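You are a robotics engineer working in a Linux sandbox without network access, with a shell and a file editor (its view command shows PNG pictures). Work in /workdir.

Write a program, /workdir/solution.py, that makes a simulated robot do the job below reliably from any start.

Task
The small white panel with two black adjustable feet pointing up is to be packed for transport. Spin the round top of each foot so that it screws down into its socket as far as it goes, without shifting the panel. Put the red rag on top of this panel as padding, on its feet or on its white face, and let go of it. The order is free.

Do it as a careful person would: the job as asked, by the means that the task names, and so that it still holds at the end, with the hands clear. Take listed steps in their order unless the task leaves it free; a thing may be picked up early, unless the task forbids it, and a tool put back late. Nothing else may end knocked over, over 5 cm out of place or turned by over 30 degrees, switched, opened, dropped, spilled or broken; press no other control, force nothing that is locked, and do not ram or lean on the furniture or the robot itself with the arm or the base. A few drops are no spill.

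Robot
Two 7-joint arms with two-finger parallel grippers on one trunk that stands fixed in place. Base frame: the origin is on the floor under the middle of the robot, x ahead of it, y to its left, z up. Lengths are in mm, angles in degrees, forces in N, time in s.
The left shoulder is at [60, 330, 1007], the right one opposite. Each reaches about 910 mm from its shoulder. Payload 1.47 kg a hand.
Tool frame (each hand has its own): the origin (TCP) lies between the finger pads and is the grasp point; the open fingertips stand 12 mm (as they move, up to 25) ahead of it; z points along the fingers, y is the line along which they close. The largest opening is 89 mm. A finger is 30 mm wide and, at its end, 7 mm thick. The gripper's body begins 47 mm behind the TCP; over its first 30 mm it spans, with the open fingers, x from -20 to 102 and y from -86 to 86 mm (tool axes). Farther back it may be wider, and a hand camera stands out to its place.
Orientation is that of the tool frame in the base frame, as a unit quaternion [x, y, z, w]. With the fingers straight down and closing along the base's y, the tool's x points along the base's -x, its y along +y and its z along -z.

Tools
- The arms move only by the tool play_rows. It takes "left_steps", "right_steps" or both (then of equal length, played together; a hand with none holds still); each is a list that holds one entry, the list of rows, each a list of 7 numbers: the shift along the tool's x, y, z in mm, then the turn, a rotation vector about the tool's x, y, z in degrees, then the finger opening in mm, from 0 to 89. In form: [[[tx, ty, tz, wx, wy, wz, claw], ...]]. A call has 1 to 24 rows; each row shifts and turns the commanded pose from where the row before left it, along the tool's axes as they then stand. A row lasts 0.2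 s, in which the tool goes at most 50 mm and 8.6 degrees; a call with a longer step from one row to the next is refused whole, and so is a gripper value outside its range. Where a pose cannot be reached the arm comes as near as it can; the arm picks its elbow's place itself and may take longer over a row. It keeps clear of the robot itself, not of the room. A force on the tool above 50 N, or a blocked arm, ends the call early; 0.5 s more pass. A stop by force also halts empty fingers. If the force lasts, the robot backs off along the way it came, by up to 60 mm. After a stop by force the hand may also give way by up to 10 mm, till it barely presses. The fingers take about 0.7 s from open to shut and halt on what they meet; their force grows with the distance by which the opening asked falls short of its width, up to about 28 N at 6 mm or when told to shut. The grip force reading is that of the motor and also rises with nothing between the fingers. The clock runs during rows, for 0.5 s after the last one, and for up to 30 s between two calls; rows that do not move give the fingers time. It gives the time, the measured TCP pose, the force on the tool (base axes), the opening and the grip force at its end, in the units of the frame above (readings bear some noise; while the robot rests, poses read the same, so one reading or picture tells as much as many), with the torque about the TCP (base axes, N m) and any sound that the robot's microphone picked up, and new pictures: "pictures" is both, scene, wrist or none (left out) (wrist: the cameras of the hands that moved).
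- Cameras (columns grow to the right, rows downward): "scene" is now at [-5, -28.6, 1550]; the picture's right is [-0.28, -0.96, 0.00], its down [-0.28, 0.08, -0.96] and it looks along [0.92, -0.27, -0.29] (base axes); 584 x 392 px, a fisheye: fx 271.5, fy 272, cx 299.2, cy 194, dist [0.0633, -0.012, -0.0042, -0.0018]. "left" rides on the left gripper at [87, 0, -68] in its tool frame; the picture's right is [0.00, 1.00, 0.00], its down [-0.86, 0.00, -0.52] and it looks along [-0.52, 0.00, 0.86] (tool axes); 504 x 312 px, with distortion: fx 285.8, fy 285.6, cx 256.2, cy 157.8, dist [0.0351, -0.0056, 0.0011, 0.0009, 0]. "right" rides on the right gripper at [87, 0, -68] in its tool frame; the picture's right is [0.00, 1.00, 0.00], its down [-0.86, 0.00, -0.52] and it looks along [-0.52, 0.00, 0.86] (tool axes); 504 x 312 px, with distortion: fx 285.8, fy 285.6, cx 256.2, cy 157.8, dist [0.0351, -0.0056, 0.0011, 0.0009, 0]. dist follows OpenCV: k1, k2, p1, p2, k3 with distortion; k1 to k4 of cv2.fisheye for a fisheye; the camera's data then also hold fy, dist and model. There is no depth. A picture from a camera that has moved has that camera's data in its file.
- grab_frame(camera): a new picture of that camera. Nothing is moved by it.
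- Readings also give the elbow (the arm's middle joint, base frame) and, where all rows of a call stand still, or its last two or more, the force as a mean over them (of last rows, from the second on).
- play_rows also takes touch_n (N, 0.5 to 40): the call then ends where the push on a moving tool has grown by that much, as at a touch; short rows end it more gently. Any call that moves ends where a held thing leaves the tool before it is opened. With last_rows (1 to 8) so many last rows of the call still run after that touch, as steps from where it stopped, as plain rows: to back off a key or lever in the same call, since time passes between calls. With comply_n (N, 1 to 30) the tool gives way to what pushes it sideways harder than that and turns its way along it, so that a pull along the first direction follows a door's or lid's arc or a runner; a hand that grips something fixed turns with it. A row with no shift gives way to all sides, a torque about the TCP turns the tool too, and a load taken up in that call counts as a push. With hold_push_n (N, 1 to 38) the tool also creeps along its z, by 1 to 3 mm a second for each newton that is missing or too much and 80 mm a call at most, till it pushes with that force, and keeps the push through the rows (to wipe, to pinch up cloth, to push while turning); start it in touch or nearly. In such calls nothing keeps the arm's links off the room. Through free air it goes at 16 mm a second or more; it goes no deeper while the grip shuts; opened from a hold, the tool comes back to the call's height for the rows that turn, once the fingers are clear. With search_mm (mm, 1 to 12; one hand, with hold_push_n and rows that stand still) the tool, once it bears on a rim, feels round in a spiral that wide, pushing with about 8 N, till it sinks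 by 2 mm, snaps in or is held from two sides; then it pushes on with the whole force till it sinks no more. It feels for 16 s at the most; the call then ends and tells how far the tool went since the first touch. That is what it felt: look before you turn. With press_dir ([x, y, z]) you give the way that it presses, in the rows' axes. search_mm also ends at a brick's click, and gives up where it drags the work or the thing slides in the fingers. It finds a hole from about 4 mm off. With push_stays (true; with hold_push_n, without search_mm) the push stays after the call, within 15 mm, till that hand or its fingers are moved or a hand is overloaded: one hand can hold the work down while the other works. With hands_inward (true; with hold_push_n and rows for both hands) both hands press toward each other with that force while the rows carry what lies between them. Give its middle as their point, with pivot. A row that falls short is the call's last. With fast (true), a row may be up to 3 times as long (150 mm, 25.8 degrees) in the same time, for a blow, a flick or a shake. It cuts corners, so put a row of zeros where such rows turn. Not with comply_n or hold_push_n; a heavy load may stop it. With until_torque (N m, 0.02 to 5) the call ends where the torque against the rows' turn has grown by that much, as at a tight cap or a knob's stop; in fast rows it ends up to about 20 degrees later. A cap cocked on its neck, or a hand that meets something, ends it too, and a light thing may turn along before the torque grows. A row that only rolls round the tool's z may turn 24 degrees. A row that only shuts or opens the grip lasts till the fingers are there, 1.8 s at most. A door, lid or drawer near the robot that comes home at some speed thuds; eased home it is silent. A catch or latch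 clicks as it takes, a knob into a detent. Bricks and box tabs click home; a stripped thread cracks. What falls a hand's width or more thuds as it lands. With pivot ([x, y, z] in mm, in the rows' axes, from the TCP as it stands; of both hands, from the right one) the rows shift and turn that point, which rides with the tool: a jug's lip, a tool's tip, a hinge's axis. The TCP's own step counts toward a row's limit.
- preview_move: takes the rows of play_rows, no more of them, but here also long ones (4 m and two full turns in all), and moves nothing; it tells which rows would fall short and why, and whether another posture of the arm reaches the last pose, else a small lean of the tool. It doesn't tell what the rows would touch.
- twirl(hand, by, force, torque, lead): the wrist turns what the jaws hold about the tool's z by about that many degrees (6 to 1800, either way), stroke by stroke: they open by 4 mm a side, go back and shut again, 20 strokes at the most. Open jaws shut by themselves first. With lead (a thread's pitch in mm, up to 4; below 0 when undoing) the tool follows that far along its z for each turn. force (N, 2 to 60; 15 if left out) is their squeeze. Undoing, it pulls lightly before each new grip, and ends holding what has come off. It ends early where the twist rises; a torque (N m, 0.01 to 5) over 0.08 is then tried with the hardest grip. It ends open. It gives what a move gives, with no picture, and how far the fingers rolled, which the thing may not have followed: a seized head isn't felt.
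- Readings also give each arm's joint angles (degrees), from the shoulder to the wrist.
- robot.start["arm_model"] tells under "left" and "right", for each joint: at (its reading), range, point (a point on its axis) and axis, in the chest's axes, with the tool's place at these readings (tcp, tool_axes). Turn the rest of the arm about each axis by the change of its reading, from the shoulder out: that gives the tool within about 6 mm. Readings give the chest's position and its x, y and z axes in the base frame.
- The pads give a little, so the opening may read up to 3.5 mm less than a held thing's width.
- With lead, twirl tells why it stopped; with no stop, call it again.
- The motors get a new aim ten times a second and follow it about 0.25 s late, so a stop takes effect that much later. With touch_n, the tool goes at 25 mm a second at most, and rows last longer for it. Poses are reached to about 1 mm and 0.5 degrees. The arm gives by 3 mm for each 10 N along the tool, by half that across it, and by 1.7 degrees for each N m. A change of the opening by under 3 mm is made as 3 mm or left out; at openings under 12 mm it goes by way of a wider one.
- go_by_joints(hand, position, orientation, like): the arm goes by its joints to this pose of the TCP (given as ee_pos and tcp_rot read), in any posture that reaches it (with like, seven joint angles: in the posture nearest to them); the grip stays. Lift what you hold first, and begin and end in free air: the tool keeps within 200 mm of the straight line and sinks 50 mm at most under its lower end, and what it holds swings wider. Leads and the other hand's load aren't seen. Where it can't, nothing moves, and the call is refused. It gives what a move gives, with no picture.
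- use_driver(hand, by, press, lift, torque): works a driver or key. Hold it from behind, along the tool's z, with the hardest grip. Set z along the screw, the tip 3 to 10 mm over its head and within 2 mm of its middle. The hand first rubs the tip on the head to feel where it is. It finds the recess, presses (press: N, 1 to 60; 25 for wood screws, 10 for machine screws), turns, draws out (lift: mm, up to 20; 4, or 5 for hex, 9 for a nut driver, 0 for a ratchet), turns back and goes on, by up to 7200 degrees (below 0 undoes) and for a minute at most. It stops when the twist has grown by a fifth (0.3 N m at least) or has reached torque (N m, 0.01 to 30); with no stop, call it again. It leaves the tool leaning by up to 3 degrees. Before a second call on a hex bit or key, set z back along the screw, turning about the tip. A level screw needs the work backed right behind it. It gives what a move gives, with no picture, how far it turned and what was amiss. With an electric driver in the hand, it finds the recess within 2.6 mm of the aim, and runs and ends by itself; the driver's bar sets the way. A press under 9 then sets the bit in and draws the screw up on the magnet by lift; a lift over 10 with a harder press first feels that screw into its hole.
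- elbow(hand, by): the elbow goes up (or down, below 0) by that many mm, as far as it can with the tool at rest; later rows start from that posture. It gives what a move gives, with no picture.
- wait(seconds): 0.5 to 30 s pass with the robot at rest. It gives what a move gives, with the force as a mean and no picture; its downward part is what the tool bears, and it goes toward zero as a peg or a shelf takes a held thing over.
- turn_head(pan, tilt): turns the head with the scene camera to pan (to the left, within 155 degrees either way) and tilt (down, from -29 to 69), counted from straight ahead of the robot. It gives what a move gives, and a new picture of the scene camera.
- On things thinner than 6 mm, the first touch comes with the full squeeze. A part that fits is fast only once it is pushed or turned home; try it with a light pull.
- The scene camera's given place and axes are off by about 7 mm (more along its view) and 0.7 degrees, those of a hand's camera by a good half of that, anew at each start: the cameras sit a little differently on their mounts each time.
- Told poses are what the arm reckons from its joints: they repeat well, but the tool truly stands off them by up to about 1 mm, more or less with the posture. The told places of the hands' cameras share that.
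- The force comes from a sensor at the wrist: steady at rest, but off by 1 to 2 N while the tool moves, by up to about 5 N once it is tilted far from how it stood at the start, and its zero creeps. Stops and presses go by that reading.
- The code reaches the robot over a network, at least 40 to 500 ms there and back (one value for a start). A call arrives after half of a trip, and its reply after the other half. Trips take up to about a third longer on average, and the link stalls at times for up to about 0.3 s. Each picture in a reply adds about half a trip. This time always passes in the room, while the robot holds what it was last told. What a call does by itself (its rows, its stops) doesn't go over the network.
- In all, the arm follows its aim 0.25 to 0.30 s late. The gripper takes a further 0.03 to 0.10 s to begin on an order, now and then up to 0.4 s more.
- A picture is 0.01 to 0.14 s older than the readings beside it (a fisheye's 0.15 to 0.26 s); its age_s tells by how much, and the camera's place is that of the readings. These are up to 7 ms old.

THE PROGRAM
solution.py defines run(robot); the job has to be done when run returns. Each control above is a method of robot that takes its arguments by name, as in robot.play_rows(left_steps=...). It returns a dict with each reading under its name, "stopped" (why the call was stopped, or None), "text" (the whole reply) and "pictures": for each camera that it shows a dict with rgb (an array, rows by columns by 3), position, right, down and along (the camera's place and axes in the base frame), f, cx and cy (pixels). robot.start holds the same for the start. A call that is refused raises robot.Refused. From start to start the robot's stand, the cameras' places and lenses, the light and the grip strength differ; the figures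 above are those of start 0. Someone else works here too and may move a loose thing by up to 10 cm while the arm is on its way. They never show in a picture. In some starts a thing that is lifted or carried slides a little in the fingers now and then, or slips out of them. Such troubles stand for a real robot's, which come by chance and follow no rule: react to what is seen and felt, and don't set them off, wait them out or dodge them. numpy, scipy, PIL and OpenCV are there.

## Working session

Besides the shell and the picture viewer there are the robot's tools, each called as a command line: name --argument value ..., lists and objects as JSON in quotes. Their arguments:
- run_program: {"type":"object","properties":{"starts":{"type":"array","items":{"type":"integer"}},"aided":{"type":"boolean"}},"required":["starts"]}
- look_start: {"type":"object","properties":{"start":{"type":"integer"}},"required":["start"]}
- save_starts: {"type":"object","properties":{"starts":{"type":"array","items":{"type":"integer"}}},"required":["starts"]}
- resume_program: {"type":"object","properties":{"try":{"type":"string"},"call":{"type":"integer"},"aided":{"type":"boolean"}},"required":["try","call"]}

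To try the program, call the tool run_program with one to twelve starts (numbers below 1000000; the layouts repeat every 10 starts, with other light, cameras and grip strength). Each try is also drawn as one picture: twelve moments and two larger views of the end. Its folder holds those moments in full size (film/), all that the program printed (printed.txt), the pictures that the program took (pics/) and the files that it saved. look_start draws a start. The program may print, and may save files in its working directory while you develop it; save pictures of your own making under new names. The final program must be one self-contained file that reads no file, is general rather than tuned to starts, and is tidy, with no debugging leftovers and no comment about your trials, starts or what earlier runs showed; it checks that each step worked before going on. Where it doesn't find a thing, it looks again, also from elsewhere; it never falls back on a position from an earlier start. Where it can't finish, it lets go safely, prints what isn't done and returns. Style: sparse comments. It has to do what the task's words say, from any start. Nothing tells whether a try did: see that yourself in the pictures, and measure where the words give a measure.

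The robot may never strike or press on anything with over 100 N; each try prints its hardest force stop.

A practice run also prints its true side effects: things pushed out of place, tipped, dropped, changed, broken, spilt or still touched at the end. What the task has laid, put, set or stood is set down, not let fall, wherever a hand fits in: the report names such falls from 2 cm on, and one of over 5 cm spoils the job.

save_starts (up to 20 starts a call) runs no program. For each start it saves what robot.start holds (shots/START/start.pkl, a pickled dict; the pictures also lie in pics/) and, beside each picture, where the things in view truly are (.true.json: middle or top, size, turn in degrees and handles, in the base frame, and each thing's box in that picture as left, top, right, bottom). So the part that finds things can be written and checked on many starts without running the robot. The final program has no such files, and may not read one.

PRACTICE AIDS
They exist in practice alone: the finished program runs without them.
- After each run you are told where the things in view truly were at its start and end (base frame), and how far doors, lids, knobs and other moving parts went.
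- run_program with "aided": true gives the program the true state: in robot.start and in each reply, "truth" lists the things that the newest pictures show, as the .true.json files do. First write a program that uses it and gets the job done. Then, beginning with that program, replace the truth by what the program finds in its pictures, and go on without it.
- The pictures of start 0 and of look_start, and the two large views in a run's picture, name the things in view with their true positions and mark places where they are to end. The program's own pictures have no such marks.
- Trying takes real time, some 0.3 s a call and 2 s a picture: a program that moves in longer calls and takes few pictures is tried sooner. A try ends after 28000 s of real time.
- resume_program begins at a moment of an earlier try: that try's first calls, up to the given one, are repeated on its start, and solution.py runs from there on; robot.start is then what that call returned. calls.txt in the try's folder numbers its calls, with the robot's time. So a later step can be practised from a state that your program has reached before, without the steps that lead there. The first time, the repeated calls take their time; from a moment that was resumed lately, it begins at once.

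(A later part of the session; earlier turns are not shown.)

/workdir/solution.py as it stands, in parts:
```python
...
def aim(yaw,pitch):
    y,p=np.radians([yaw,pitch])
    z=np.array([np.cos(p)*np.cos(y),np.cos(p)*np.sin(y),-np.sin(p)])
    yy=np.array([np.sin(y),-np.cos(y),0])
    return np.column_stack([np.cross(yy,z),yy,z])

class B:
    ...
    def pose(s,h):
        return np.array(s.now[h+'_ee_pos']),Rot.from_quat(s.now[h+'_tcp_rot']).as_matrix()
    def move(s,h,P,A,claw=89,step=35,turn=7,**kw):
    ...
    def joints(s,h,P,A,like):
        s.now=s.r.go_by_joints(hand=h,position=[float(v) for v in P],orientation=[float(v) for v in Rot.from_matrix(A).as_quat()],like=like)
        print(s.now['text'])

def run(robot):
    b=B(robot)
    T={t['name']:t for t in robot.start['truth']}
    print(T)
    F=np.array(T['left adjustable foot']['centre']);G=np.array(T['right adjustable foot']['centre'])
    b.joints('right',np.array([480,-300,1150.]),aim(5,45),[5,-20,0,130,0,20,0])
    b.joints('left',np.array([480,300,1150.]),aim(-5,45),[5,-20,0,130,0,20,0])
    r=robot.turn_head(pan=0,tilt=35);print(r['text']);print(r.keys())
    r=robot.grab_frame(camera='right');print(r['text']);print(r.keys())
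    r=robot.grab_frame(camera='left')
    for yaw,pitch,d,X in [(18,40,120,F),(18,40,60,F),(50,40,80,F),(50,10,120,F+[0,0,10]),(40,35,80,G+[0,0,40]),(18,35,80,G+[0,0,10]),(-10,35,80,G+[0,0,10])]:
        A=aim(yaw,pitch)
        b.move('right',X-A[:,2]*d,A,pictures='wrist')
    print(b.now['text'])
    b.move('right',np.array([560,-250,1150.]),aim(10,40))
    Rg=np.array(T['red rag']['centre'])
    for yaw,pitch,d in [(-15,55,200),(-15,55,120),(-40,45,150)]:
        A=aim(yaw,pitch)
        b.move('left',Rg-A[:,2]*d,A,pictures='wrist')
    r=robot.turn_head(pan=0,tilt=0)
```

View /workdir/m.png

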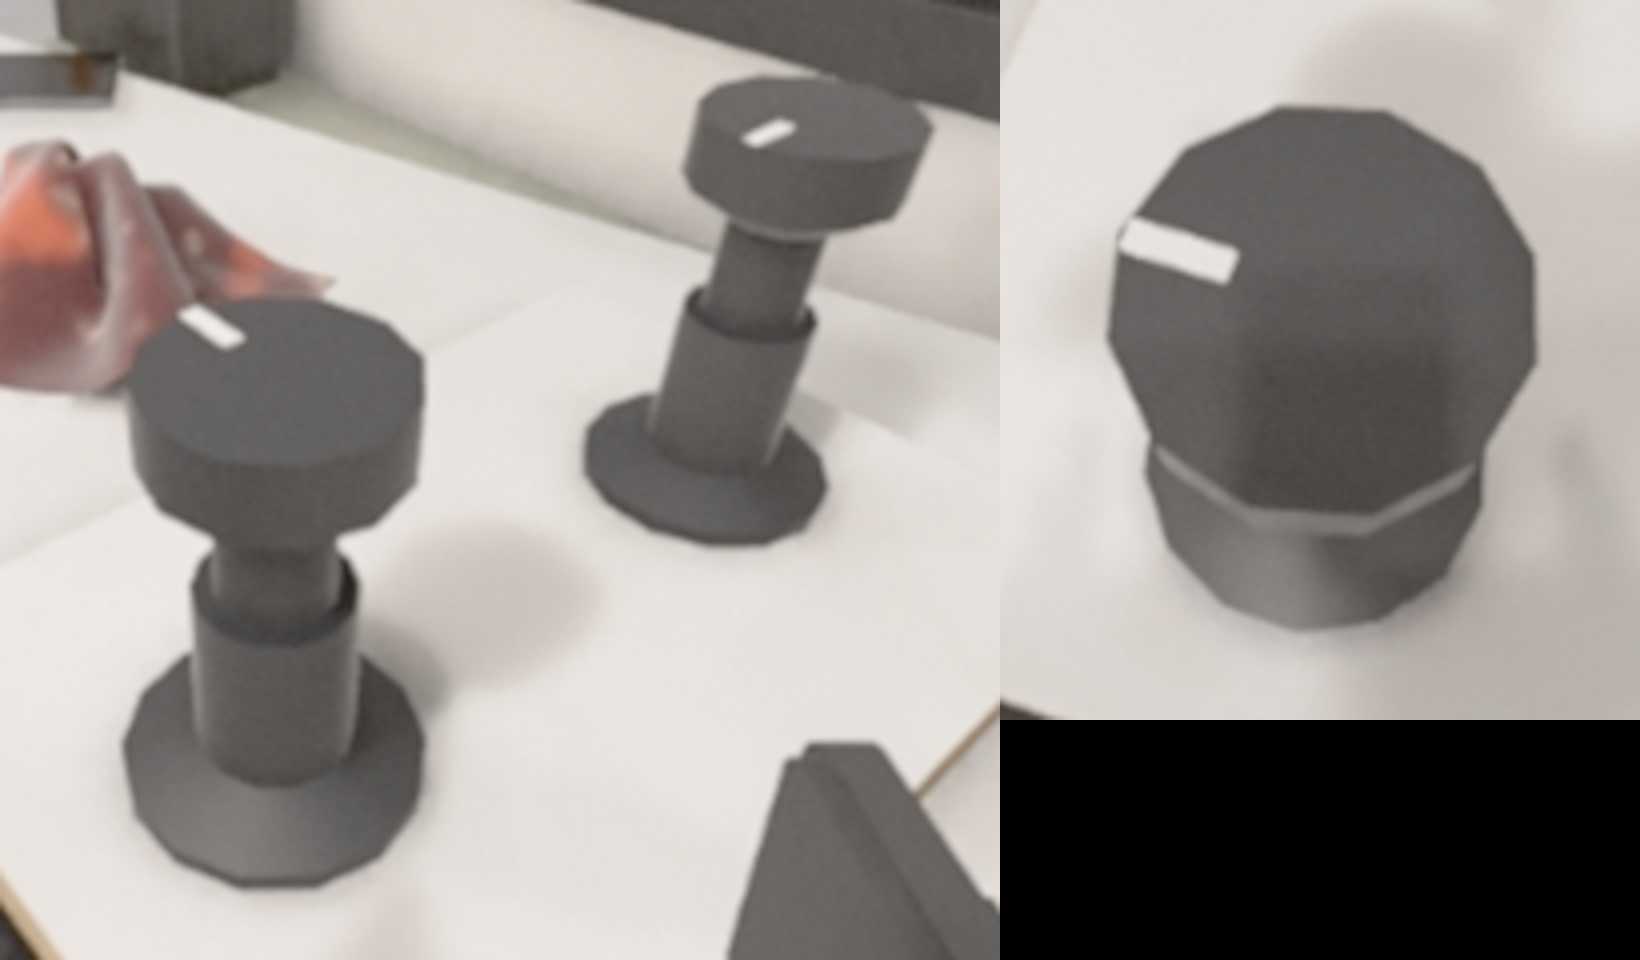

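```bash
cd /workdir; python3 - <<'E'
s=open('solution.py').read()
head=s[:s.index('def run(robot)')]
open('dev/head.py','w').write(head)
open('solution.py','w').write(head+'''
def state(b,tag):
    r=b.now;p,a=b.pose('right')
    print(tag,r['time'],np.round(p,1),'yaw %.1f'%np.degrees(np.arctan2(a[1,2],a[0,2])),'F',r['right_contact_force'],'T',r['right_wrist_torque'],'w',r['right_gripper_width'],r['right_gripper_force'],np.round(r['right_joint angles']),r['stopped'])
def truth(b):
    r=b.r.grab_frame(camera='right')
    print('   TRUTH',[(t['name'][:10],t['centre'],t.get('now',t.get('yaw'))) for t in r['truth'] if 'foot' in t['name'] or 'panel' in t['name']])
def rows(b,R,**kw):
    b.now=b.r.play_rows(right_steps=[[[float(v) for v in r] for r in R]],**kw)
def turn(b,deg,claw,n=1,dz=0,still=3,**kw):
    p,a=b.pose('right');up=a.T@[0,0,1.]
    rows(b,[[*(up*dz/n),*(up*deg/n),claw]]*n+[[0]*6+[claw]]*still,**kw)

def run(robot):
    b=B(robot)
    T={t['name']:t for t in robot.start['truth']}
    F=np.array(T['left adjustable foot']['centre'])
    b.joints('right',np.array([560,-200,1150.]),aim(15,50),[15,10,0,110,0,20,0])
    A=aim(55,50)
    b.move('right',F-A[:,2]*80,A)
    b.move('right',F,A,step=15)
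    rows(b,[[0]*6+[70]]*4);state(b,'open');truth(b)
    for k in range(4):
        rows(b,[[0]*6+[70]]*4);state(b,'still')
    for s in range(3):
        rows(b,[[0]*6+[40]]);state(b,'shut')
        rows(b,[[0]*6+[40]]*4);state(b,'still');truth(b)
        print(b.now['text'])
        for k in range(14 if s<2 else 16):
            turn(b,-5,40,n=2,dz=-5/36);state(b,'turn')
        truth(b)
        rows(b,[[0]*6+[70]]);state(b,'open')
        if s<2:
            turn(b,70,70,n=10);state(b,'back');truth(b)
''')
E
```

```text
(no output)
```

run_program --starts '[1]' --aided true

```text
start 1: the program ran to its end; ended at 108 s after 72 calls; force stops 0; side effects: none; picture: runs/003_start1/film.png
truly, at the start (base frame, mm): left adjustable foot middle [695.0, -90.0, 1040.0], turned to 180.0 degrees (shut 0.0, open 720.0); right adjustable foot middle [865.0, -90.0, 1043.0], turned to 270.0 degrees (shut 0.0, open 720.0); red rag middle [804.0, 151.0, 943.0], its own corners [[809.0, 176.0, 926.0], [841.0, 113.0, 928.0], [882.0, 92.0, 926.0], [711.0, 174.0, 927.0]], 30% lying open; upturned base panel middle [780.0, -90.0, 963.0], turned 0.0 degrees
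truly, at the end (base frame, mm): left adjustable foot middle [697.0, -85.0, 1036.0], turned to -0.0 degrees (shut 0.0, open 720.0); red rag middle [804.0, 152.0, 943.0], its own corners [[809.0, 176.0, 927.0], [842.0, 113.0, 929.0], [882.0, 92.0, 926.0], [711.0, 174.0, 927.0]], 30% lying open; upturned base panel middle [774.0, -120.0, 963.0], turned -24.0 degrees; left leg thread middle [697.0, -85.0, 998.0], slid to -0.0 (shut 0.0, open 20.0); white door leaf middle [802.0, 133.0, 899.0], turned -79.0 degrees; white door leaf middle [815.0, 143.0, 917.0], turned -78.0 degrees; black bubble wrap middle [722.0, 256.0, 867.0], its own corners [[425.0, 557.0, 725.0], [500.0, -198.0, 882.0], [1055.0, -130.0, 888.0], [924.0, 563.0, 700.0]], 84% lying open
truly, parts that move: left adjustable foot turns from 0 (shut) to 720 (open) degrees: 180 at the start, -0 to 180 on the way, -0 at the end; right adjustable foot turns from 0 (shut) to 720 (open) degrees: 270 at the start, 269.9 to 270 on the way, 269.9 at the end; left leg thread slides from 0 (shut) to 20 (open) mm: 5 at the start, 0 to 5 on the way, -0 at the end; right leg thread slides from 0 (shut) to 20 (open) mm: 7.5 at the start, 7.5 to 7.5 on the way, 7.5 at the end
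: [-17.9, 27.9]
turn 82.3 [ 698.1  -89.1 1036.2] yaw 49.8 F [-2.4, -0.6, -0.2] T [0.07, 0.0, 0.07] w 53.6 27.9 [ 22.  18.  -6.  96.  39.  38. -59.] None
turn 83.9 [ 698.3  -89.3 1036. ] yaw 44.7 F [-2.9, -0.8, 0.2] T [0.05, -0.02, 0.05] w 53.6 28.1 [ 24.  18.  -8.  98.  37.  33. -52.] None
turn 85.6 [ 698.9  -89.1 1035.9] yaw 40.1 F [-1.3, -0.4, 0.0] T [0.07, -0.03, 0.04] w 53.6 27.4 [ 26.  17.  -9.  99.  34.  30. -46.] None
turn 87.2 [ 698.9  -89.2 1035.8] yaw 35.1 F [1.1, -1.5, -0.2] T [0.09, 0.02, 0.05] w 53.6 27.6 [ 30.  17. -11. 101.  30.  27. -38.] None
turn 88.8 [ 699.   -89.3 1035.7] yaw 29.8 F [-0.8, -2.6, 0.2] T [0.02, -0.03, 0.02] w 53.6 27.7 [ 33.  16. -14. 102.  25.  24. -28.] None
turn 90.5 [ 699.1  -89.2 1035.6] yaw 24.7 F [-1.0, -3.2, 0.3] T [0.08, 0.01, 0.09] w 53.6 27.6 [ 37.  16. -18. 103.  19.  22. -18.] None
turn 92.2 [ 699.1  -88.8 1035.5] yaw 19.9 F [-1.7, -2.4, 0.1] T [0.29, -0.03, 0.06] w 53.6 28.1 [ 41.  17. -22. 103.  13.  22.  -8.] None
turn 93.8 [ 698.8  -88.7 1035.3] yaw 15.1 F [0.3, -1.6, 0.2] T [0.15, 0.17, 0.17] w 53.6 27.8 [ 46.  17. -27. 103.   7.  21.   2.] None
turn 95.5 [ 698.9  -86.8 1035.2] yaw 10.6 F [-1.7, 1.7, 0.0] T [0.24, 0.01, 0.58] w 53.2 27.8 [ 50.  18. -31. 103.   2.  22.  11.] None
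turn 97.1 [ 699.6  -88.5 1035.1] yaw 5.7 F [0.0, 0.9, -0.2] T [0.06, 0.06, 0.48] w 53.2 28.2 [ 56.  20. -38. 102.   1.  24.  18.] None
turn 98.8 [ 699.7  -87.9 1035.2] yaw 0.8 F [-1.3, 1.5, 0.2] T [0.29, -0.12, 0.57] w 52.8 28.2 [ 60.  22. -42. 101.  -2.  25.  26.] None
turn 100.5 [ 699.6  -88.6 1034.7] yaw -4.6 F [0.5, 0.1, -0.1] T [0.07, 0.08, 0.43] w 53.2 27.4 [ 64.  24. -46.  99.  -4.  29.  34.] None
turn 102.1 [ 699.9  -88.1 1034.9] yaw -9.6 F [-0.6, 1.7, 0.8] T [-0.05, 0.06, 0.45] w 53.2 28.0 [ 66.  26. -48.  97.  -6.  32.  40.] None
turn 103.8 [ 700.3  -88.4 1034.7] yaw -14.6 F [1.4, 1.2, 0.7] T [0.08, 0.14, 0.48] w 53.2 27.6 [ 68.  28. -51.  94.  -6.  35.  46.] None
turn 105.4 [ 700.   -88.2 1034.6] yaw -19.4 F [-0.8, -0.5, 0.7] T [-0.03, -0.05, 0.52] w 53.6 27.9 [ 69.  31. -52.  92.  -6.  39.  50.] None
turn 107.1 [ 700.3  -87.2 1034. ] yaw -24.3 F [0.1, 2.5, 1.8] T [-0.01, 0.1, 0.54] w 53.6 28.2 [ 69.  33. -53.  88.  -6.  43.  54.] None
   TRUTH [('left adjus', [697.0, -85.0, 1036.0], -0.0), ('right adju', [852.0, -155.0, 1043.0], 269.9), ('upturned b', [774.0, -120.0, 963.0], -24.0)]
open 108.3 [ 700.   -88.6 1033.3] yaw -25.4 F [-0.1, 0.0, 0.5] T [0.02, 0.02, 0.01] w 69.9 0.0 [ 69.  34. -54.  88.  -6.  44.  56.] None
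```

```bash
cd /workdir; d=$(ls -d runs/* | tail -1); echo $d; grep -v -E '^(left_|chest|head|right_|time)' $d/printed.txt
```

```text
runs/003_start1
right [ 666. -132. 1101.] err [-0.9  0.   0. ] [ 0.2 -0.   0.3] [20.0, 9.7, -10.3, 96.2, 39.0, 50.3, -64.2] [157.9, -303.9, 1287.2] None
right [ 695.  -90. 1040.] err [1.  0.1 0.6] [ 0.2  0.2 -0.1] [24.3, 19.4, -11.1, 93.0, 43.4, 43.5, -65.8] [196.9, -279.0, 1266.0] None
open 9.1 [ 695.7  -90.5 1040.5] yaw 54.8 F [0.3, -0.3, -0.5] T [0.08, 0.0, 0.04] w 69.9 0.1 [ 24.  19. -11.  93.  43.  44. -65.] None
   TRUTH [('left adjus', [695.0, -90.0, 1040.0], 180.0), ('right adju', [865.0, -90.0, 1043.0], 270.0), ('upturned b', [780.0, -90.0, 963.0], 0.0)]
still 10.7 [ 695.6  -90.5 1040.5] yaw 54.8 F [0.2, -0.4, 0.1] T [0.05, 0.03, 0.05] w 69.9 0.1 [ 24.  19. -11.  93.  43.  44. -65.] None
still 12.2 [ 695.7  -90.5 1040.5] yaw 54.8 F [0.2, -0.5, -0.3] T [0.09, 0.01, 0.05] w 69.9 0.1 [ 24.  19. -11.  93.  43.  44. -65.] None
still 13.6 [ 695.6  -90.5 1040.5] yaw 54.8 F [0.3, -0.6, -0.2] T [0.09, 0.02, 0.06] w 69.9 0.1 [ 24.  19. -11.  93.  43.  44. -65.] None
still 15.1 [ 695.6  -90.5 1040.5] yaw 54.8 F [0.3, -0.5, 0.0] T [0.06, 0.04, 0.05] w 69.9 0.0 [ 24.  19. -11.  93.  43.  44. -65.] None
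shut 16.1 [ 695.6  -90.4 1041. ] yaw 54.9 F [0.4, -0.5, 0.6] T [0.09, 0.07, 0.06] w 53.6 26.8 [ 24.  19. -11.  93.  42.  44. -65.] None
still 17.6 [ 695.6  -90.6 1041.1] yaw 54.9 F [0.9, 0.2, 1.5] T [0.05, 0.07, 0.05] w 53.6 28.2 [ 24.  19. -11.  93.  42.  44. -65.] None
   TRUTH [('left adjus', [695.0, -90.0, 1041.0], 179.9), ('right adju', [865.0, -90.0, 1043.0], 270.0), ('upturned b', [780.0, -90.0, 963.0], 0.0)]
right joints allow a turn about the tool's z of: [250.0, -110.0]
turn 19.4 [ 695.5  -90.7 1041. ] yaw 50.0 F [0.9, 0.0, 2.6] T [0.09, 0.05, 0.07] w 53.6 27.9 [ 27.  18. -12.  95.  41.  39. -60.] None
turn 21.1 [ 695.5  -90.7 1040.9] yaw 44.9 F [1.3, -0.3, 2.3] T [0.05, -0.01, 0.01] w 53.6 28.1 [ 29.  17. -13.  98.  38.  35. -53.] None
turn 22.7 [ 695.6  -90.7 1040.8] yaw 40.1 F [-0.1, -1.4, 2.7] T [0.05, 0.03, 0.07] w 53.6 28.1 [ 32.  17. -15.  99.  35.  32. -46.] None
turn 24.3 [ 695.7  -90.7 1040.7] yaw 34.8 F [-0.9, -1.1, 3.2] T [-0.01, 0.02, 0.0] w 53.6 27.9 [ 34.  16. -17. 101.  31.  28. -38.] None
turn 26.0 [ 695.6  -90.6 1040.4] yaw 30.1 F [-0.4, -0.9, 3.3] T [0.04, 0.03, 0.02] w 53.6 28.0 [ 38.  16. -19. 102.  27.  26. -29.] None
turn 27.6 [ 695.7  -90.6 1040.3] yaw 24.9 F [-1.1, -1.5, 3.2] T [0.03, 0.05, 0.05] w 53.6 27.6 [ 42.  16. -23. 103.  21.  24. -19.] None
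turn 29.3 [ 695.6  -90.6 1040.2] yaw 20.0 F [-0.5, -1.4, 3.2] T [0.16, 0.18, 0.05] w 53.6 28.0 [ 46.  16. -27. 104.  15.  22. -10.] None
turn 31.0 [ 695.6  -90.6 1040.1] yaw 15.1 F [-0.2, -0.9, 3.1] T [0.1, 0.21, 0.04] w 53.6 27.4 [ 50.  17. -31. 104.  10.  22.   0.] None
turn 32.6 [ 695.8  -90.6 1040. ] yaw 9.9 F [-2.6, -1.3, 3.8] T [0.13, 0.21, 0.04] w 53.6 28.1 [ 55.  18. -36. 103.   5.  23.  10.] None
turn 34.3 [ 695.8  -90.5 1039.9] yaw 4.8 F [-4.3, -1.9, 3.3] T [0.08, -0.1, 0.05] w 53.6 27.9 [ 59.  20. -40. 102.   1.  24.  19.] None
turn 35.9 [ 695.8  -90.5 1039.8] yaw 0.1 F [-4.2, -1.0, 3.5] T [0.0, -0.03, 0.01] w 53.6 27.6 [ 62.  21. -44. 101.  -2.  26.  27.] None
turn 37.6 [ 695.8  -90.5 1039.7] yaw -4.9 F [-4.1, -1.5, 3.8] T [0.02, -0.03, 0.01] w 53.6 27.6 [ 65.  23. -48.  99.  -4.  29.  34.] None
turn 39.3 [ 695.9  -90.5 1039.6] yaw -10.1 F [-4.6, -1.5, 3.6] T [0.04, -0.01, 0.02] w 53.6 27.6 [ 68.  26. -50.  97.  -6.  32.  40.] None
turn 41.0 [ 695.9  -90.5 1039.5] yaw -14.9 F [-4.5, -1.3, 4.0] T [0.03, -0.01, 0.02] w 53.6 28.3 [ 70.  28. -54.  95.  -4.  36.  45.] None
   TRUTH [('left adjus', [695.0, -90.0, 1039.0], 109.5), ('right adju', [865.0, -90.0, 1043.0], 270.0), ('upturned b', [780.0, -90.0, 963.0], 0.0)]
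open 43.0 [ 695.7  -90.5 1039.4] yaw -15.1 F [-0.3, 0.1, 0.0] T [-0.01, -0.03, 0.0] w 70.5 0.0 [ 70.  28. -54.  95.  -4.  36.  45.] None
back 46.3 [ 697.2  -89.8 1038.6] yaw 54.6 F [0.1, -0.9, -0.1] T [0.13, 0.01, 0.06] w 70.5 0.0 [ 21.  19.  -7.  93.  42.  42. -65.] None
   TRUTH [('left adjus', [695.0, -90.0, 1039.0], 109.6), ('right adju', [865.0, -90.0, 1043.0], 270.0), ('upturned b', [780.0, -90.0, 963.0], 0.0)]
shut 47.7 [ 696.8  -89.5 1038.9] yaw 54.6 F [-1.2, -0.1, 0.5] T [0.08, 0.04, 0.05] w 53.6 28.0 [ 21.  19.  -7.  93.  42.  42. -65.] None
still 49.1 [ 696.8  -89.6 1038.9] yaw 54.6 F [-1.5, 0.2, -0.2] T [0.13, 0.0, 0.04] w 53.6 27.6 [ 21.  19.  -7.  93.  42.  42. -65.] None
   TRUTH [('left adjus', [696.0, -90.0, 1039.0], 109.3), ('right adju', [866.0, -90.0, 1043.0], 270.0), ('upturned b', [780.0, -90.0, 963.0], 0.0)]
right joints allow a turn about the tool's z of: [250.0, -110.0]
turn 51.1 [ 696.9  -89.7 1038.7] yaw 49.6 F [-2.4, 0.1, 1.0] T [0.07, 0.02, 0.06] w 53.6 27.2 [ 24.  18.  -8.  96.  40.  38. -59.] None
turn 52.7 [ 696.8  -89.8 1038.5] yaw 44.5 F [0.6, -0.2, 2.1] T [0.06, 0.02, 0.04] w 53.6 27.7 [ 26.  17. -10.  98.  38.  34. -53.] None
turn 54.4 [ 697.1  -89.9 1038.4] yaw 39.7 F [-1.5, -0.8, 2.6] T [0.1, -0.02, 0.06] w 53.6 27.7 [ 28.  17. -11. 100.  34.  30. -46.] None
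turn 56.0 [ 697.2  -90.  1038.3] yaw 34.5 F [-1.6, -1.5, 2.7] T [0.06, -0.03, 0.05] w 53.6 27.8 [ 32.  16. -13. 101.  30.  27. -37.] None
turn 57.7 [ 697.2  -90.1 1038.2] yaw 30.2 F [-0.6, -1.3, 3.3] T [0.06, 0.03, 0.05] w 53.6 27.1 [ 35.  16. -16. 102.  26.  24. -29.] None
turn 59.4 [ 697.3  -90.2 1038.1] yaw 24.7 F [-1.3, -1.1, 3.3] T [0.01, 0.0, 0.02] w 53.6 28.0 [ 39.  16. -20. 103.  20.  22. -19.] None
turn 61.0 [ 697.2  -90.2 1038.1] yaw 19.9 F [-1.5, -1.8, 3.1] T [0.04, -0.07, 0.04] w 53.6 27.8 [ 43.  16. -24. 104.  14.  22.  -8.] None
turn 62.7 [ 697.3  -90.3 1038. ] yaw 14.8 F [-1.0, -1.3, 2.5] T [0.02, -0.03, 0.05] w 53.6 27.6 [ 48.  17. -29. 104.   8.  21.   2.] None
turn 64.3 [ 697.3  -90.4 1037.8] yaw 9.9 F [-1.5, -1.2, 3.1] T [-0.01, -0.05, 0.01] w 53.6 28.4 [ 52.  18. -33. 103.   3.  22.  11.] None
turn 66.0 [ 697.3  -90.5 1037.8] yaw 4.8 F [-1.5, -1.6, 3.5] T [0.29, -0.08, 0.05] w 53.6 27.6 [ 58.  20. -40. 102.   1.  24.  19.] None
turn 67.6 [ 697.4  -90.7 1037.6] yaw -0.5 F [-2.1, -1.3, 3.1] T [0.03, -0.02, 0.05] w 53.6 27.9 [ 62.  22. -44. 101.  -2.  26.  27.] None
turn 69.3 [ 697.5  -90.6 1037.6] yaw -5.0 F [-4.4, -2.3, 2.8] T [0.29, -0.15, 0.04] w 53.6 28.0 [ 65.  24. -47.  99.  -4.  29.  34.] None
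turn 71.0 [ 697.6  -90.7 1037.3] yaw -10.3 F [-2.6, -1.5, 2.5] T [0.25, -0.11, 0.02] w 53.6 27.6 [ 67.  26. -50.  97.  -5.  32.  40.] None
turn 72.6 [ 697.7  -90.7 1037.2] yaw -15.0 F [-4.9, -1.8, 3.3] T [0.25, -0.1, 0.01] w 53.6 28.2 [ 69.  28. -52.  95.  -6.  36.  45.] None
   TRUTH [('left adjus', [696.0, -90.0, 1037.0], 39.7), ('right adju', [866.0, -90.0, 1043.0], 270.0), ('upturned b', [781.0, -90.0, 963.0], 0.0)]
open 74.3 [ 697.4  -90.8 1037. ] yaw -15.0 F [0.2, 0.1, 0.0] T [-0.01, 0.02, 0.0] w 70.5 0.1 [ 69.  28. -52.  95.  -6.  35.  45.] None
back 77.6 [ 698.4  -89.4 1036. ] yaw 54.7 F [0.1, -0.7, -0.2] T [0.11, 0.0, 0.06] w 70.5 0.1 [ 20.  20.  -5.  93.  41.  42. -65.] None
   TRUTH [('left adjus', [696.0, -90.0, 1037.0], 39.6), ('right adju', [866.0, -90.0, 1043.0], 270.0), ('upturned b', [781.0, -90.0, 963.0], 0.0)]
shut 79.0 [ 698.   -89.  1036.3] yaw 54.7 F [-2.5, -1.0, 0.2] T [0.14, 0.01, 0.07] w 53.6 27.8 [ 20.  20.  -5.  93.  41.  42. -65.] None
still 80.4 [ 698.   -89.  1036.3] yaw 54.7 F [-2.6, -0.9, 0.3] T [0.12, 0.0, 0.05] w 53.6 27.7 [ 20.  20.  -5.  93.  41.  42. -65.] None
   TRUTH [('left adjus', [696.0, -90.0, 1037.0], 39.3), ('right adju', [866.0, -90.0, 1043.0], 270.0), ('upturned b', [781.0, -90.0, 963.0], 0.0)]
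right joints allow a turn about the tool's z of: [250.0, -160.0]
turn 82.3 [ 698.1  -89.1 1036.2] yaw 49.8 F [-2.4, -0.6, -0.2] T [0.07, 0.0, 0.07] w 53.6 27.9 [ 22.  18.  -6.  96.  39.  38. -59.] None
turn 83.9 [ 698.3  -89.3 1036. ] yaw 44.7 F [-2.9, -0.8, 0.2] T [0.05, -0.02, 0.05] w 53.6 28.1 [ 24.  18.  -8.  98.  37.  33. -52.] None
turn 85.6 [ 698.9  -89.1 1035.9] yaw 40.1 F [-1.3, -0.4, 0.0] T [0.07, -0.03, 0.04] w 53.6 27.4 [ 26.  17.  -9.  99.  34.  30. -46.] None
turn 87.2 [ 698.9  -89.2 1035.8] yaw 35.1 F [1.1, -1.5, -0.2] T [0.09, 0.02, 0.05] w 53.6 27.6 [ 30.  17. -11. 101.  30.  27. -38.] None
turn 88.8 [ 699.   -89.3 1035.7] yaw 29.8 F [-0.8, -2.6, 0.2] T [0.02, -0.03, 0.02] w 53.6 27.7 [ 33.  16. -14. 102.  25.  24. -28.] None
turn 90.5 [ 699.1  -89.2 1035.6] yaw 24.7 F [-1.0, -3.2, 0.3] T [0.08, 0.01, 0.09] w 53.6 27.6 [ 37.  16. -18. 103.  19.  22. -18.] None
turn 92.2 [ 699.1  -88.8 1035.5] yaw 19.9 F [-1.7, -2.4, 0.1] T [0.29, -0.03, 0.06] w 53.6 28.1 [ 41.  17. -22. 103.  13.  22.  -8.] None
turn 93.8 [ 698.8  -88.7 1035.3] yaw 15.1 F [0.3, -1.6, 0.2] T [0.15, 0.17, 0.17] w 53.6 27.8 [ 46.  17. -27. 103.   7.  21.   2.] None
turn 95.5 [ 698.9  -86.8 1035.2] yaw 10.6 F [-1.7, 1.7, 0.0] T [0.24, 0.01, 0.58] w 53.2 27.8 [ 50.  18. -31. 103.   2.  22.  11.] None
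turn 97.1 [ 699.6  -88.5 1035.1] yaw 5.7 F [0.0, 0.9, -0.2] T [0.06, 0.06, 0.48] w 53.2 28.2 [ 56.  20. -38. 102.   1.  24.  18.] None
turn 98.8 [ 699.7  -87.9 1035.2] yaw 0.8 F [-1.3, 1.5, 0.2] T [0.29, -0.12, 0.57] w 52.8 28.2 [ 60.  22. -42. 101.  -2.  25.  26.] None
turn 100.5 [ 699.6  -88.6 1034.7] yaw -4.6 F [0.5, 0.1, -0.1] T [0.07, 0.08, 0.43] w 53.2 27.4 [ 64.  24. -46.  99.  -4.  29.  34.] None
turn 102.1 [ 699.9  -88.1 1034.9] yaw -9.6 F [-0.6, 1.7, 0.8] T [-0.05, 0.06, 0.45] w 53.2 28.0 [ 66.  26. -48.  97.  -6.  32.  40.] None
turn 103.8 [ 700.3  -88.4 1034.7] yaw -14.6 F [1.4, 1.2, 0.7] T [0.08, 0.14, 0.48] w 53.2 27.6 [ 68.  28. -51.  94.  -6.  35.  46.] None
turn 105.4 [ 700.   -88.2 1034.6] yaw -19.4 F [-0.8, -0.5, 0.7] T [-0.03, -0.05, 0.52] w 53.6 27.9 [ 69.  31. -52.  92.  -6.  39.  50.] None
turn 107.1 [ 700.3  -87.2 1034. ] yaw -24.3 F [0.1, 2.5, 1.8] T [-0.01, 0.1, 0.54] w 53.6 28.2 [ 69.  33. -53.  88.  -6.  43.  54.] None
   TRUTH [('left adjus', [697.0, -85.0, 1036.0], -0.0), ('right adju', [852.0, -155.0, 1043.0], 269.9), ('upturned b', [774.0, -120.0, 963.0], -24.0)]
open 108.3 [ 700.   -88.6 1033.3] yaw -25.4 F [-0.1, 0.0, 0.5] T [0.02, 0.02, 0.01] w 69.9 0.0 [ 69.  34. -54.  88.  -6.  44.  56.] None
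```

```bash
cd /workdir; cat dev/head.py > solution.py; cat >> solution.py <<'E'

def yaw_of(a): return np.degrees(np.arctan2(a[1,2],a[0,2]))
def state(b,tag,h='right'):
    r=b.now;p,a=b.pose(h)
    print(tag,r['time'],np.round(p,1),'yaw %.1f'%yaw_of(a),'F',r[h+'_contact_force'],'T',r[h+'_wrist_torque'],'w',r[h+'_gripper_width'],r[h+'_gripper_force'],np.round(r[h+'_joint angles']),r['stopped'])
def truth(b):
    r=b.r.grab_frame(camera='right')
    print('   TRUTH',[(t['name'][:10],t['centre'],t.get('now',t.get('yaw'))) for t in r['truth'] if 'foot' in t['name'] or 'panel' in t['name']])
def rows(b,R,h='right',**kw):
    b.now=b.r.play_rows(**{h+'_steps':[[[float(v) for v in r] for r in R]]},**kw)
def line(b,P,A,n,claw,still=0,h='right',**kw):
    p,a=b.pose(h)
    rv=Rot.from_matrix(a.T@A).as_rotvec()
    R=[[*((a@Rot.from_rotvec(rv*i/n).as_matrix()).T@(P-p)/n),*(np.degrees(rv)/n),claw] for i in range(n)]
    rows(b,R+[[0]*6+[claw]]*still,h,**kw)

def foot(b,F,pitch,y0,y1,rate):
    A=aim((y0+y1)/2,pitch)
    b.move('right',F-A[:,2]*110,A,pictures='wrist')
    for y in ((y0+y1)/2,y1,y0):
        A=aim(y,pitch)
        b.move('right',F-A[:,2]*40,A,pictures='wrist',turn=5)
    b.move('right',F,A,step=10)
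    P=F.astype(float)
    for s in range(9):
        for k in range(2):
            line(b,P,aim(y0,pitch),8 if k==0 and s else 1,80,2);state(b,'set')
        truth(b)
        rows(b,[[0]*6+[80]]*3);state(b,'zero')
        a=b.pose('right')[1];f0=a.T@b.now['right_contact_force'];t0=b.now['right_wrist_torque'][2]
        rows(b,[[0]*6+[40]]);rows(b,[[0]*6+[40]]*3);state(b,'shut')
        done=False
        while yaw_of(b.pose('right')[1])>y1+1.5:
            p,a=b.pose('right');y=yaw_of(a)
            f=np.array(b.now['right_contact_force'])-a@f0
            f[2]-=1
            P=p+0.12*f
            d=min(rate*20,y-y1);P[2]-=d/36
            line(b,P,aim(y-d,pitch),int(np.ceil(d/rate)),40,3,until_torque=0.1);state(b,'turn')
            if b.now['stopped']:
                print(b.now['text'][-600:])
                rows(b,[[0]*6+[40]]*3);state(b,'after')
                if b.now['right_wrist_torque'][2]-t0>0.12: done=True;break
        P=b.pose('right')[0]
        rows(b,[[0]*6+[80]]);state(b,'open')
        if done:break
    truth(b)
    p,a=b.pose('right')
    b.move('right',p-a[:,2]*110,a,pictures='wrist')

def run(robot):
    b=B(robot)
    T={t['name']:t for t in robot.start['truth']}
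    F=np.array(T['left adjustable foot']['centre']);G=np.array(T['right adjustable foot']['centre'])
    b.joints('right',np.array([480,-300,1250.]),aim(25,25),[10,-30,0,130,0,0,0])
    b.joints('left',np.array([480,300,1250.]),aim(-25,25),[10,-30,0,130,0,0,0])
    robot.turn_head(pan=0,tilt=35);robot.grab_frame(camera='right');robot.grab_frame(camera='left')
    A=aim(20,50)
    b.joints('right',F-A[:,2]*130,A,[20,5,0,110,0,20,0])
    foot(b,F,50,50,-10,1.0)
    A=aim(17,38)
    b.move('right',G-A[:,2]*110+[0,0,30],A)
    foot(b,G,38,37,-3,0.7)
    b.joints('right',np.array([480,-300,1250.]),aim(25,25),[10,-30,0,130,0,0,0])
    robot.turn_head(pan=0,tilt=35);robot.grab_frame(camera='right');robot.grab_frame(camera='left')
E
```

```text
(no output)
```

run_program --starts '[1]' --aided true

```text
start 1: the program ran to its end; ended at 4949 s after 4153 calls; force stops 0; side effects: base was pushed out of place; picture: runs/004_start1/film.png
truly, at the start (base frame, mm): left adjustable foot middle [695.0, -90.0, 1040.0], turned to 180.0 degrees (shut 0.0, open 720.0); right adjustable foot middle [865.0, -90.0, 1043.0], turned to 270.0 degrees (shut 0.0, open 720.0); red rag middle [804.0, 151.0, 943.0], its own corners [[809.0, 176.0, 926.0], [841.0, 113.0, 928.0], [882.0, 92.0, 926.0], [711.0, 174.0, 927.0]], 30% lying open; upturned base panel middle [780.0, -90.0, 963.0], turned 0.0 degrees
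truly, at the end (base frame, mm): left adjustable foot middle [666.0, -29.0, 1033.0], turned to 2.8 degrees (shut 0.0, open 720.0); right adjustable foot middle [603.0, -187.0, 1022.0], turned to 267.1 degrees (shut 0.0, open 720.0); red rag middle [817.0, 156.0, 943.0], its own corners [[822.0, 181.0, 927.0], [855.0, 118.0, 929.0], [895.0, 97.0, 926.0], [724.0, 178.0, 927.0]], 31% lying open; upturned base panel middle [649.0, -105.0, 953.0], turned -111.0 degrees; right leg thread middle [610.0, -185.0, 985.0], slid to 7.4 (shut 0.0, open 20.0); left leg thread middle [673.0, -27.0, 996.0], slid to 0.1 (shut 0.0, open 20.0)
truly, parts that move: left adjustable foot turns from 0 (shut) to 720 (open) degrees: 180 at the start, 0 to 180.1 on the way, 2.8 at the end; right adjustable foot turns from 0 (shut) to 720 (open) degrees: 270 at the start, 267.1 to 270 on the way, 267.1 at the end; left leg thread slides from 0 (shut) to 20 (open) mm: 5 at the start, 0 to 5 on the way, 0.1 at the end; right leg thread slides from 0 (shut) to 20 (open) mm: 7.5 at the start, 7.4 to 7.5 on the way, 7.4 at the end; end sliding window slides from 0 (shut) to 780 (open) mm: 0 at the start, 0 to 0 on the way, 0 at the end
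 [0.21, 0.02, 0.27] w 40.0 0.0 [ 30.  51. -21.  55. -10.  28.  34.] None
open 4916.7 [ 866.7  -90.  1044.2] yaw -2.8 F [1.4, -1.9, -0.4] T [0.18, 0.1, 0.23] w 79.6 0.0 [ 30.  51. -21.  55. -10.  28.  34.] None
set 4919.3 [ 866.1  -89.7 1044.7] yaw 36.6 F [1.2, -2.8, -1.0] T [0.35, 0.04, 0.37] w 80.0 0.0 [  0.  52.  27.  54.   2.  29. -31.] None
set 4920.6 [ 867.2  -89.6 1043.6] yaw 37.0 F [1.3, -2.4, -0.9] T [0.3, 0.06, 0.33] w 80.0 0.1 [ -0.  53.  27.  54.   3.  28. -31.] None
   TRUTH [('left adjus', [666.0, -29.0, 1033.0], 2.8), ('right adju', [603.0, -187.0, 1022.0], 267.1), ('upturned b', [649.0, -105.0, 953.0], -111.0)]
zero 4922.0 [ 867.2  -89.6 1043.6] yaw 37.0 F [1.3, -2.3, -0.7] T [0.27, 0.08, 0.33] w 80.0 0.0 [ -0.  53.  27.  54.   3.  28. -31.] None
shut 4924.6 [ 867.2  -89.6 1043.6] yaw 37.0 F [1.3, -2.3, -0.6] T [0.27, 0.09, 0.32] w 40.0 0.1 [ -0.  53.  27.  54.   3.  28. -31.] None
turn 4930.7 [ 866.8  -89.9 1044.1] yaw 23.1 F [1.3, -2.5, -0.8] T [0.28, 0.05, 0.34] w 40.0 0.1 [ 9. 48. 12. 60. -2. 21. -9.] None
turn 4936.3 [ 867.3  -89.8 1043.9] yaw 9.3 F [1.1, -2.3, -0.7] T [0.24, 0.04, 0.29] w 40.0 0.1 [21. 48. -7. 60. -6. 21. 15.] None
turn 4942.4 [ 867.1  -89.8 1043.9] yaw -3.2 F [1.0, -2.3, -0.5] T [0.23, 0.05, 0.29] w 39.6 0.0 [ 30.  52. -20.  54. -10.  29.  33.] None
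open 4943.6 [ 867.1  -89.8 1044. ] yaw -3.2 F [0.8, -2.3, -0.5] T [0.23, 0.04, 0.28] w 79.6 0.0 [ 30.  52. -20.  54. -10.  29.  33.] None
   TRUTH [('left adjus', [666.0, -29.0, 1033.0], 2.8), ('right adju', [603.0, -187.0, 1022.0], 267.1), ('upturned b', [649.0, -105.0, 953.0], -111.0)]
right [ 781.  -85. 1112.] err [ 0.1 -0.3 -1.5] [0. 0. 0.] [42.0, 29.4, -27.0, 79.8, -18.0, 26.9, 39.2] [212.9, -224.1, 1239.0] None
time: 4947.8
left_ee_pos: [480.5, 299.9, 1250.1]
left_tcp_rot: [0.823, -0.183, 0.525, 0.116]
left_contact_force: [-0.9, 1.2, 1.0]
left_wrist_torque: [0.02, 0.09, -0.02]
left_gripper_width: 88.8
left_gripper_force: 0.1
left_joint angles: [31.6, -51.7, -24.7, 140.7, 0.1, 24.8, -21.4]
left_elbow: [-99.0, 453.9, 1226.0]
right_ee_pos: [479.5, -300.2, 1250.6]
right_tcp_rot: [0.824, 0.181, 0.524, -0.115]
right_contact_force: [1.3, -2.6, -0.8]
right_wrist_torque: [0.23, 0.01, 0.4]
right_gripper_width: 88.8
right_gripper_force: 0.1
right_joint angles: [31.6, -51.8, -24.7, 140.6, -0.8, 25.1, -20.5]
right_elbow: [-100.0, -453.9, 1225.8]
chest position: [-0.1, -0.1, 1006.9]
chest axes: [[1.0, -0.0001, 0.0], [0.0001, 1.0, 0.0], [0.0, 0.0, 1.0]]
head pan, tilt: [0.0, 35.1]
```

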